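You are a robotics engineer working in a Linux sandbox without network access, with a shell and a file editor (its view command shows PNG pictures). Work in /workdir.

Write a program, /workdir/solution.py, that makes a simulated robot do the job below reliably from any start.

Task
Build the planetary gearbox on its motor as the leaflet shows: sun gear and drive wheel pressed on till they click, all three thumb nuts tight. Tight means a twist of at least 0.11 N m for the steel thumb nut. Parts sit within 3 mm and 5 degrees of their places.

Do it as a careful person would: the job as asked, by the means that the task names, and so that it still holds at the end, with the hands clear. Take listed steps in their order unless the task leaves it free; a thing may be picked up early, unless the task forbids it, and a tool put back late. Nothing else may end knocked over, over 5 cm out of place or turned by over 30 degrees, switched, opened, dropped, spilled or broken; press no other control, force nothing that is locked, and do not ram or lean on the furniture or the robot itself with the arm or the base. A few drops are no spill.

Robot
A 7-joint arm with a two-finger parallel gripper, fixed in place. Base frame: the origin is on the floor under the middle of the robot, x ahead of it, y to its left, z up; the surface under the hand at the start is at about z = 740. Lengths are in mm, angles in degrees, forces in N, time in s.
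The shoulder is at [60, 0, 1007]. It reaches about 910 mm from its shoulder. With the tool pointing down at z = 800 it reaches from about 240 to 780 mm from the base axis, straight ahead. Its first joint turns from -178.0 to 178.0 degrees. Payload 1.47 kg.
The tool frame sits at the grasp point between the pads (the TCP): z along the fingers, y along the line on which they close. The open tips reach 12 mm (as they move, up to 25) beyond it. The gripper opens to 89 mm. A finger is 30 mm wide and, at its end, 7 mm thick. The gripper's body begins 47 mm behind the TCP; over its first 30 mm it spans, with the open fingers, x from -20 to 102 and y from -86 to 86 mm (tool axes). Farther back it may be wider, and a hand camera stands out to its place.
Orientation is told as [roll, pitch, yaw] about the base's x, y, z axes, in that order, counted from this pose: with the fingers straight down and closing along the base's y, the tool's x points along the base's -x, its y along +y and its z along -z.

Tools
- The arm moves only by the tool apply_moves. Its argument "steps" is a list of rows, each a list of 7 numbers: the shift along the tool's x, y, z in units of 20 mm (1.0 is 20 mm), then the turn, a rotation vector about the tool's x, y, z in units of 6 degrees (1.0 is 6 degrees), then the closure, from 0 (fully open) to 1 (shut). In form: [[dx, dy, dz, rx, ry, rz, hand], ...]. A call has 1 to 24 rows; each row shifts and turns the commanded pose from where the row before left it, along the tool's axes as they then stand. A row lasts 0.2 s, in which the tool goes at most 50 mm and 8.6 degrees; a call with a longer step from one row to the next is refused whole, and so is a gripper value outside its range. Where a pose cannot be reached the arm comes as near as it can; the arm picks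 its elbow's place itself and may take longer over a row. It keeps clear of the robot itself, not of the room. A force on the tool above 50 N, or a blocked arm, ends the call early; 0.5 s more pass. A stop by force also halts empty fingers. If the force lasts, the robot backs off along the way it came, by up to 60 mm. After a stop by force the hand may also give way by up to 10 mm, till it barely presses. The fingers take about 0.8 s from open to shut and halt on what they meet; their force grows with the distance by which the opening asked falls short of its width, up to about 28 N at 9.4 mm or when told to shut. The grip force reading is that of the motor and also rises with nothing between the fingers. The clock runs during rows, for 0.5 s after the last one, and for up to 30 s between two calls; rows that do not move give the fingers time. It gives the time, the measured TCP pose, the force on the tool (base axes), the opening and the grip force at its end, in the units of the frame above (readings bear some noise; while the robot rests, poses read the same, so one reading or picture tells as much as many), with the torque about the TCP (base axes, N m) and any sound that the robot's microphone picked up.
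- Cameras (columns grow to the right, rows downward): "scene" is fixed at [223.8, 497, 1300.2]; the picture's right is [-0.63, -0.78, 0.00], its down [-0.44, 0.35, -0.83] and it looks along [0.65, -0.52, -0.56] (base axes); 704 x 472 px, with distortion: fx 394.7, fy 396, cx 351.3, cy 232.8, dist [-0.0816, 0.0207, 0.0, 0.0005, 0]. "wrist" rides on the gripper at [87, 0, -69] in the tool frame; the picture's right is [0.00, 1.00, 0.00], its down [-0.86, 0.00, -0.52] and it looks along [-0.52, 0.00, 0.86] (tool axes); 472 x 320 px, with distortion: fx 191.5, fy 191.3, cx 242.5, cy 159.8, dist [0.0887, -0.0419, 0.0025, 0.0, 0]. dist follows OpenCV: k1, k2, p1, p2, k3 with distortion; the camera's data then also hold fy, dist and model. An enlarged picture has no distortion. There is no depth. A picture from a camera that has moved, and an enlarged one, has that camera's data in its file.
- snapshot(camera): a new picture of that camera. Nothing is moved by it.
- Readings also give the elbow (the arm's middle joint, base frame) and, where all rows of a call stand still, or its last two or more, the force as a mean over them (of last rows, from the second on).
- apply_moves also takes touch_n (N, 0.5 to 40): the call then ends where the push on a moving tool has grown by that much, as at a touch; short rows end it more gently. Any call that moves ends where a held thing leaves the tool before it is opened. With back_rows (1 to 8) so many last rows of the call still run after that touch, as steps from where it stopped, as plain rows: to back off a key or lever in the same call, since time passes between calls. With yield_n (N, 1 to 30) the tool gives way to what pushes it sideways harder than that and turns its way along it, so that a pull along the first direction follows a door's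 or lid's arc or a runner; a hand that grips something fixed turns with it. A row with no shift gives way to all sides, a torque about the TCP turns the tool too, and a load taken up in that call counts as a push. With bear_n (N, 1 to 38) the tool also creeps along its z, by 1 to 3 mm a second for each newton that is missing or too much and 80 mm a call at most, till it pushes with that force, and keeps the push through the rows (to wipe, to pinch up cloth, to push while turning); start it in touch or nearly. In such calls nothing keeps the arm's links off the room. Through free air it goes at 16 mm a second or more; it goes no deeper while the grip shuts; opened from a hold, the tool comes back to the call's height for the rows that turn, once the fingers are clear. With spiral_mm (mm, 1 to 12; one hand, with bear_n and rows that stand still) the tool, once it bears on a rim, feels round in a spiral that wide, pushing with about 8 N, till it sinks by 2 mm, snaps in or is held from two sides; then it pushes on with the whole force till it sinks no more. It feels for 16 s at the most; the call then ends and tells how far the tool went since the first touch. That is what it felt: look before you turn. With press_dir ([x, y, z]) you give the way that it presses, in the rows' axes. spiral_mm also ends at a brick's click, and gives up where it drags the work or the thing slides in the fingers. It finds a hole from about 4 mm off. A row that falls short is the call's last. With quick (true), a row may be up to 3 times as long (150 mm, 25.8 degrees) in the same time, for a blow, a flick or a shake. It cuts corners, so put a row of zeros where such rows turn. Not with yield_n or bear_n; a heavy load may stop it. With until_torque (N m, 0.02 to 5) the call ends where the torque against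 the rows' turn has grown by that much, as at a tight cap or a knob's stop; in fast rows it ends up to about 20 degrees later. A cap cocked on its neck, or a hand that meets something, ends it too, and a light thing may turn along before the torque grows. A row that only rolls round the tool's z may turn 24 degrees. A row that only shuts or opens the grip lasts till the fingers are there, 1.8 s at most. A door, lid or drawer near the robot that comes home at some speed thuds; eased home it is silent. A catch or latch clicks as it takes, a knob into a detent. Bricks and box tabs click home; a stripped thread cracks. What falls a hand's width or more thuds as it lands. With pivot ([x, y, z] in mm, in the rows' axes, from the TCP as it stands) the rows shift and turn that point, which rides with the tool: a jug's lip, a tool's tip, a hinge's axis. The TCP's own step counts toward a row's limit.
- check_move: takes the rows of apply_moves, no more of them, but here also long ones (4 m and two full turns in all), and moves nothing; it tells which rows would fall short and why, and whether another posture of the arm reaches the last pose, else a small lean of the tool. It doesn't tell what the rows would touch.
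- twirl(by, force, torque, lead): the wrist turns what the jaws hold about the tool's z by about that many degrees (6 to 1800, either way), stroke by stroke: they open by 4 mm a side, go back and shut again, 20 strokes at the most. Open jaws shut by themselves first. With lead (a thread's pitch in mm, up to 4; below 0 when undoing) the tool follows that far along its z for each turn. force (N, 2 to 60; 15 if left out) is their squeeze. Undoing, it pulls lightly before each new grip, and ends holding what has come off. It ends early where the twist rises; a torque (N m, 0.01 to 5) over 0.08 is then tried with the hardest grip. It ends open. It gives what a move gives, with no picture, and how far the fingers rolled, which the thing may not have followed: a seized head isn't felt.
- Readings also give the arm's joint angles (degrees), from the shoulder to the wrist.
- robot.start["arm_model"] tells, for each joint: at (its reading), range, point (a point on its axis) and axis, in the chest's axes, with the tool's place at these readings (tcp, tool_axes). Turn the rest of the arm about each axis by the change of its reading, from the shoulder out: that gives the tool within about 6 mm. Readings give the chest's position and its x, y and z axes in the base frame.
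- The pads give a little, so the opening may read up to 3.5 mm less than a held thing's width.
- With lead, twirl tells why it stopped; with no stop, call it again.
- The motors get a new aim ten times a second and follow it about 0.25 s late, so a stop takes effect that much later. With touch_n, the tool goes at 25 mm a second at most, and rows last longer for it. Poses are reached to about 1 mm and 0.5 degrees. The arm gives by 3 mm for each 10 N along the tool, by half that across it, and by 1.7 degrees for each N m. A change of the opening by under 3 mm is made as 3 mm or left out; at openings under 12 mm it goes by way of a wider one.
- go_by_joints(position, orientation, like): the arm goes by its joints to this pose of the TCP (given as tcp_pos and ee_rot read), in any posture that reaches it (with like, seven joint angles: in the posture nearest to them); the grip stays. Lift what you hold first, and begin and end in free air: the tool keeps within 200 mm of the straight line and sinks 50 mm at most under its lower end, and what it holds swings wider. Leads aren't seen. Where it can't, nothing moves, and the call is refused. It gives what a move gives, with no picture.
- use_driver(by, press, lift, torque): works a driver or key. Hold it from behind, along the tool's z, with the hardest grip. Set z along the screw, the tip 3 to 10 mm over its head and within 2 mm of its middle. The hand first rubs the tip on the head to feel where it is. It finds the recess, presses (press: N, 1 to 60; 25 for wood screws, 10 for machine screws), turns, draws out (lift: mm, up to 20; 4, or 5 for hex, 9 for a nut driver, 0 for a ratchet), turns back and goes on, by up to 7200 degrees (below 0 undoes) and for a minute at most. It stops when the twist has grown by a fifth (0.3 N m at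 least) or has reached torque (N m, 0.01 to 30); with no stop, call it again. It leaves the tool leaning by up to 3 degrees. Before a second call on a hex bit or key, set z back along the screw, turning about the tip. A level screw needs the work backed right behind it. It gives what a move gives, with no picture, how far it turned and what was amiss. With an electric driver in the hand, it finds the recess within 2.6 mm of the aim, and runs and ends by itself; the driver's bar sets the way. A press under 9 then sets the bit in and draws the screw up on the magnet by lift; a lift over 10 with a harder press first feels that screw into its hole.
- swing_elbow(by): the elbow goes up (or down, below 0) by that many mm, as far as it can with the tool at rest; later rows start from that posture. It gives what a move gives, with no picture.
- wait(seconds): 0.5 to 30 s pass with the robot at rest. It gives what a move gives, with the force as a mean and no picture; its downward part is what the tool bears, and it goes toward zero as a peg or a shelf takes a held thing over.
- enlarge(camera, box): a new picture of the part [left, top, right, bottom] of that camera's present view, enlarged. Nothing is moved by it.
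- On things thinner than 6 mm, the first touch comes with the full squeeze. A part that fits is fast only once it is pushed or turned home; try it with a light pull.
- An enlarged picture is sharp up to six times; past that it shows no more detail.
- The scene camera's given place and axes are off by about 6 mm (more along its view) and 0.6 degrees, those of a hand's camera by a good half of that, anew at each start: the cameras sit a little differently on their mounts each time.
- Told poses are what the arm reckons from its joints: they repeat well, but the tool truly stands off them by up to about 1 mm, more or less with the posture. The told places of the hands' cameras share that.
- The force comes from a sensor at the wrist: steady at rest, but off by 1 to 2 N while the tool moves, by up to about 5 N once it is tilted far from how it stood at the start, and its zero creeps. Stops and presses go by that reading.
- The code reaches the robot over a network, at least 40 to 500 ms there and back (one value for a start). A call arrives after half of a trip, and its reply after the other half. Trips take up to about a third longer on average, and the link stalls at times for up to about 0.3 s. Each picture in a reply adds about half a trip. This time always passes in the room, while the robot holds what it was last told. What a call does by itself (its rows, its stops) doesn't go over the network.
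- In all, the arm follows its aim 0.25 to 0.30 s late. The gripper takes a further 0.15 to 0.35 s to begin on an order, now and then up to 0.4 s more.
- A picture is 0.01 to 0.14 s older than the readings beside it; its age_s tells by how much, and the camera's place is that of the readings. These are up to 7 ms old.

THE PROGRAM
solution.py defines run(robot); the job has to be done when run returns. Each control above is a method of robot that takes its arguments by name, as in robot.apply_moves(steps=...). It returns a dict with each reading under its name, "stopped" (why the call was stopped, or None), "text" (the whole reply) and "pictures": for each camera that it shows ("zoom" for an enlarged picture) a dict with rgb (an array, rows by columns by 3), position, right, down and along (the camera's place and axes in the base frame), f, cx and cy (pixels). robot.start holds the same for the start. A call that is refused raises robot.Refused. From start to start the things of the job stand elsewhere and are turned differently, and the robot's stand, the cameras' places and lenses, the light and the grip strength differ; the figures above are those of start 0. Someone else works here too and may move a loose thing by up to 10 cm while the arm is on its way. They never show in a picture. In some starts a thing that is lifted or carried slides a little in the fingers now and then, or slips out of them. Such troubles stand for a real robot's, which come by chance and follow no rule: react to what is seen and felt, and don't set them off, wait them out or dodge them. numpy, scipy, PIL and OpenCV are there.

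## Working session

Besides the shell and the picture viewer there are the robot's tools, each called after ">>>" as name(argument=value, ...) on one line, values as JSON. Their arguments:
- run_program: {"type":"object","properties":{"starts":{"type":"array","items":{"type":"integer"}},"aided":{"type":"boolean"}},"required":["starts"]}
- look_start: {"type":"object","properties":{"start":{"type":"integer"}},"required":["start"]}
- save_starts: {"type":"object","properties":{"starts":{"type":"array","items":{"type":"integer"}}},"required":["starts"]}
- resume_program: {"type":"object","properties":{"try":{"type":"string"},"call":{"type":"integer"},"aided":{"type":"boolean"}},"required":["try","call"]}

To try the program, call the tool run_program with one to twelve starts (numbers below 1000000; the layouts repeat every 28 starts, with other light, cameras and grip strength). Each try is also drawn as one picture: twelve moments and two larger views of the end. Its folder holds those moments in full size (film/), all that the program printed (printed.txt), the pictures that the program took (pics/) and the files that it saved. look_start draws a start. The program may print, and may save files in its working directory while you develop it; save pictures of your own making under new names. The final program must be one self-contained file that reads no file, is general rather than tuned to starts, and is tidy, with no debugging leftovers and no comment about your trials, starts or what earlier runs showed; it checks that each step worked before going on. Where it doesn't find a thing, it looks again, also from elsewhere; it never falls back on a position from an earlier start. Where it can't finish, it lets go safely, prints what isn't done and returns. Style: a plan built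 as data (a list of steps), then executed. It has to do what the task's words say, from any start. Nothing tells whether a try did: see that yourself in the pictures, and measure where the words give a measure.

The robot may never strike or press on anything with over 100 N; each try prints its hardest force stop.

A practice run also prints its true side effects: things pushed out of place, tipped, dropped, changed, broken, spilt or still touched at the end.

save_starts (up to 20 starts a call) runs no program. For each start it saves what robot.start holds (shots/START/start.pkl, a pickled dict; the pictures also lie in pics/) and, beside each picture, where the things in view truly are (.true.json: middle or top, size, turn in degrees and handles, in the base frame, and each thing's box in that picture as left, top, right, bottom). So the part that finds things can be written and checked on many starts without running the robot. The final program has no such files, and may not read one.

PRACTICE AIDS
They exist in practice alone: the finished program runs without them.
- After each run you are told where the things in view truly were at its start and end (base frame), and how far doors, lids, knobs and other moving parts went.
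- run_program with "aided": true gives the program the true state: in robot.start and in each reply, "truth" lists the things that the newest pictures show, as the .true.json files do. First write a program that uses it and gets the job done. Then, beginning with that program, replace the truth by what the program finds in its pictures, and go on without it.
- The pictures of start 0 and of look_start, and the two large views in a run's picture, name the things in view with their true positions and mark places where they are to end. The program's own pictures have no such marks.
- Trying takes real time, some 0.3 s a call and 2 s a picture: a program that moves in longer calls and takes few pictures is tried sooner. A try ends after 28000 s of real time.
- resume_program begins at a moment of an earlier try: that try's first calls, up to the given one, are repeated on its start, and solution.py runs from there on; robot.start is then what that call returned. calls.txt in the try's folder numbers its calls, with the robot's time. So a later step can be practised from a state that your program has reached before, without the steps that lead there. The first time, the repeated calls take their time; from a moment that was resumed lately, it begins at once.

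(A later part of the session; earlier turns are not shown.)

View /workdir/runs/034_start270/film.png

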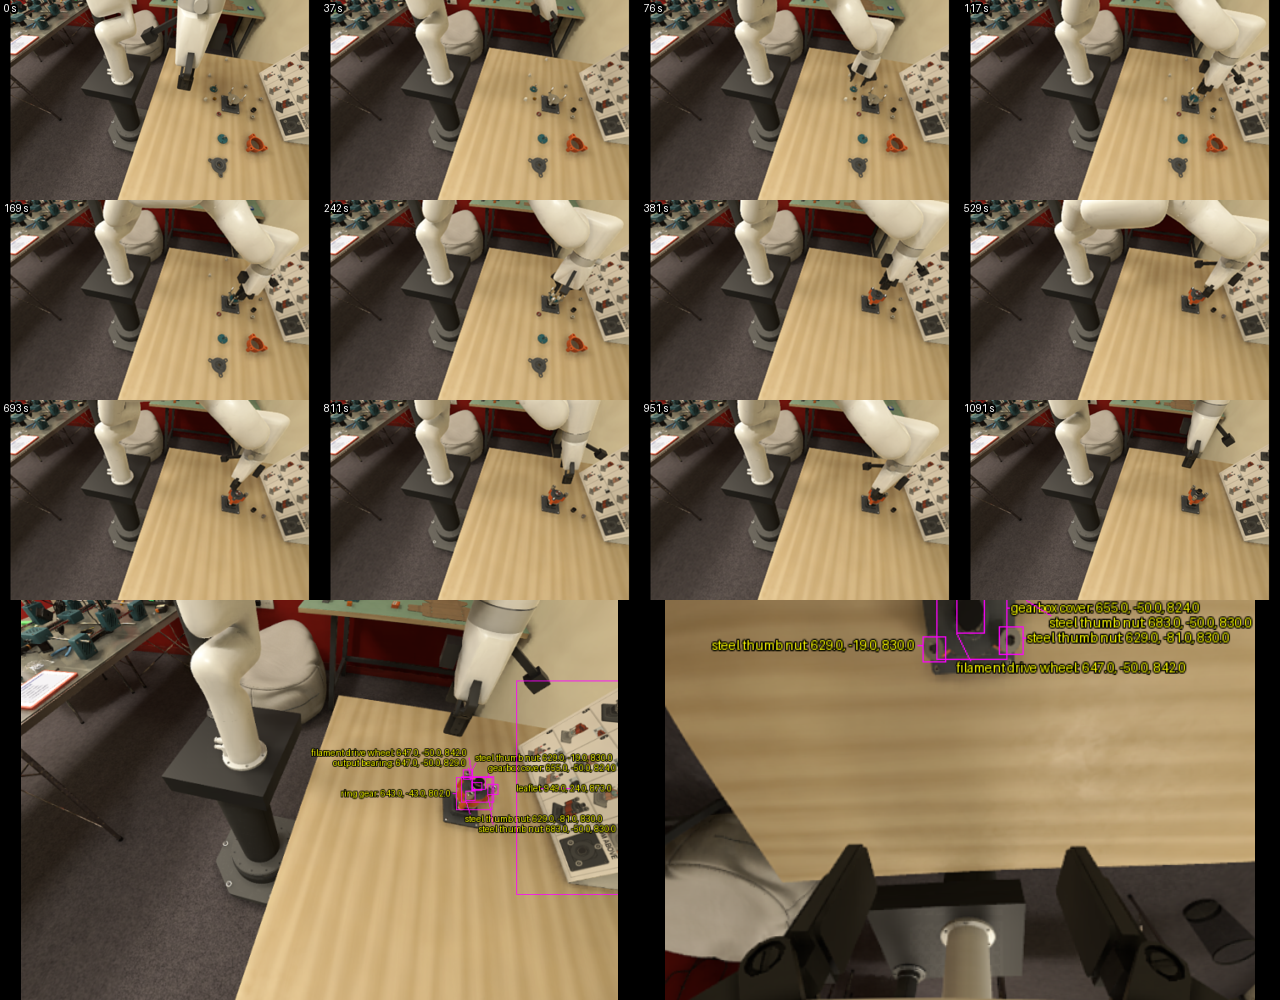

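```bash
cd /workdir && cmp gb.py solution.py && ls runs/034_start274 runs/034_start274/film && tail -3 runs/034_start274/calls.txt | cut -c1-250 && for d in runs/034_*; do echo "$d $(grep -ci 'snap\b\|click' $d/calls.txt) $(grep -ci crack $d/calls.txt) $(grep -c 'torque grew' $d/calls.txt)"; done
```

```text
runs/034_start274:
calls.txt
film
film.png
pics
printed.txt
solution.py

runs/034_start274/film:
00_0s.png
01_36s.png
02_76s.png
03_122s.png
04_181s.png
05_262s.png
06_330s.png
07_457s.png
08_630s.png
09_777s.png
10_911s.png
11_1048s.png
470 1042.4 s apply_moves
471 1045.2 s apply_moves
472 1047.5 s apply_moves
runs/034_start265 0 0 0
runs/034_start266 0 0 0
runs/034_start267 0 0 0
runs/034_start268 0 0 0
runs/034_start269 0 0 0
runs/034_start270 0 0 0
runs/034_start271 0 0 0
runs/034_start272 0 0 0
runs/034_start273 0 0 0
runs/034_start274 0 0 0
runs/034_start275 0 0 0
runs/034_start276 0 0 0
```

```bash
cd /workdir && python3 - <<'EOF'
import glob,cv2,numpy as np
ends=[];zooms=[]
for d in sorted(glob.glob('runs/034_*')):
    e=cv2.imread(sorted(glob.glob(d+'/film/*.png'))[-1]);e=cv2.resize(e,(330,221),interpolation=cv2.INTER_AREA)
    cv2.putText(e,d[-3:],(4,16),0,0.55,(0,255,255),2);ends.append(e)
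M=np.vstack([np.hstack(ends[i:i+4]) for i in (0,4,8)]);cv2.imwrite('tmp/ends.png',M);print(M.shape)
EOF
ls runs/034_start274/pics | tail -6
```

```text
(663, 1320, 3)
512_zoom.json
512_zoom.png
514_zoom.json
514_zoom.png
515_zoom.json
515_zoom.png
```

View /workdir/tmp/ends.png

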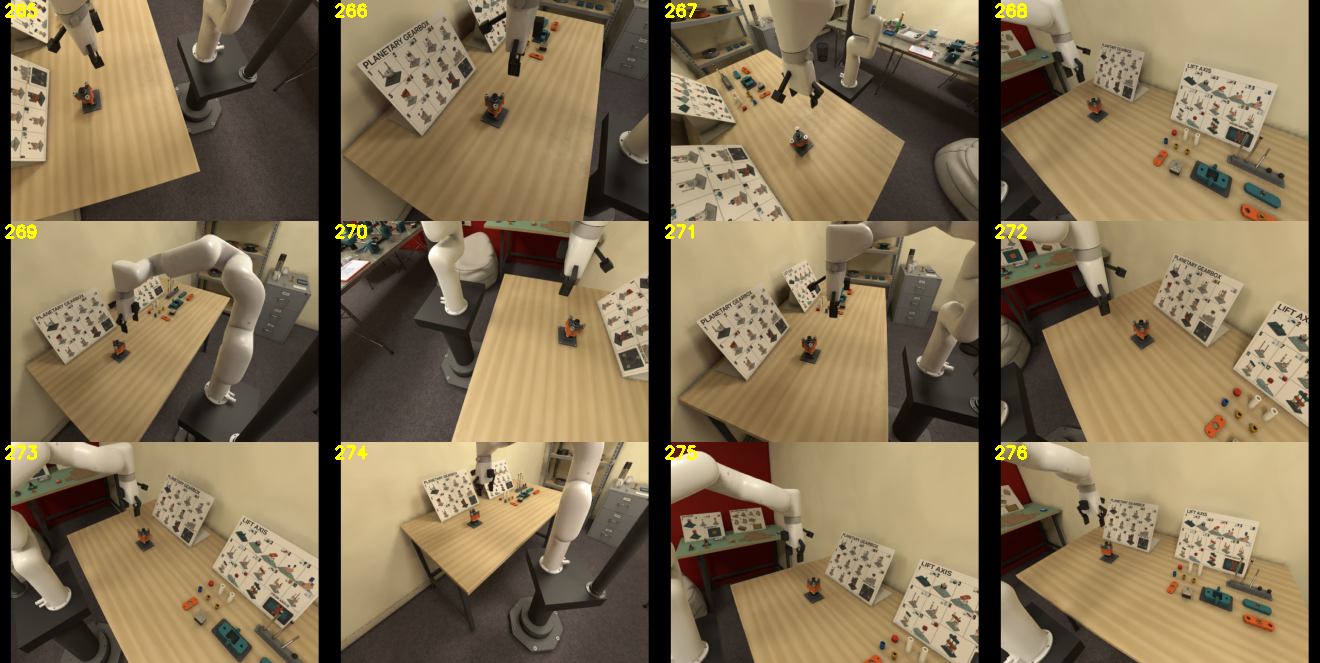

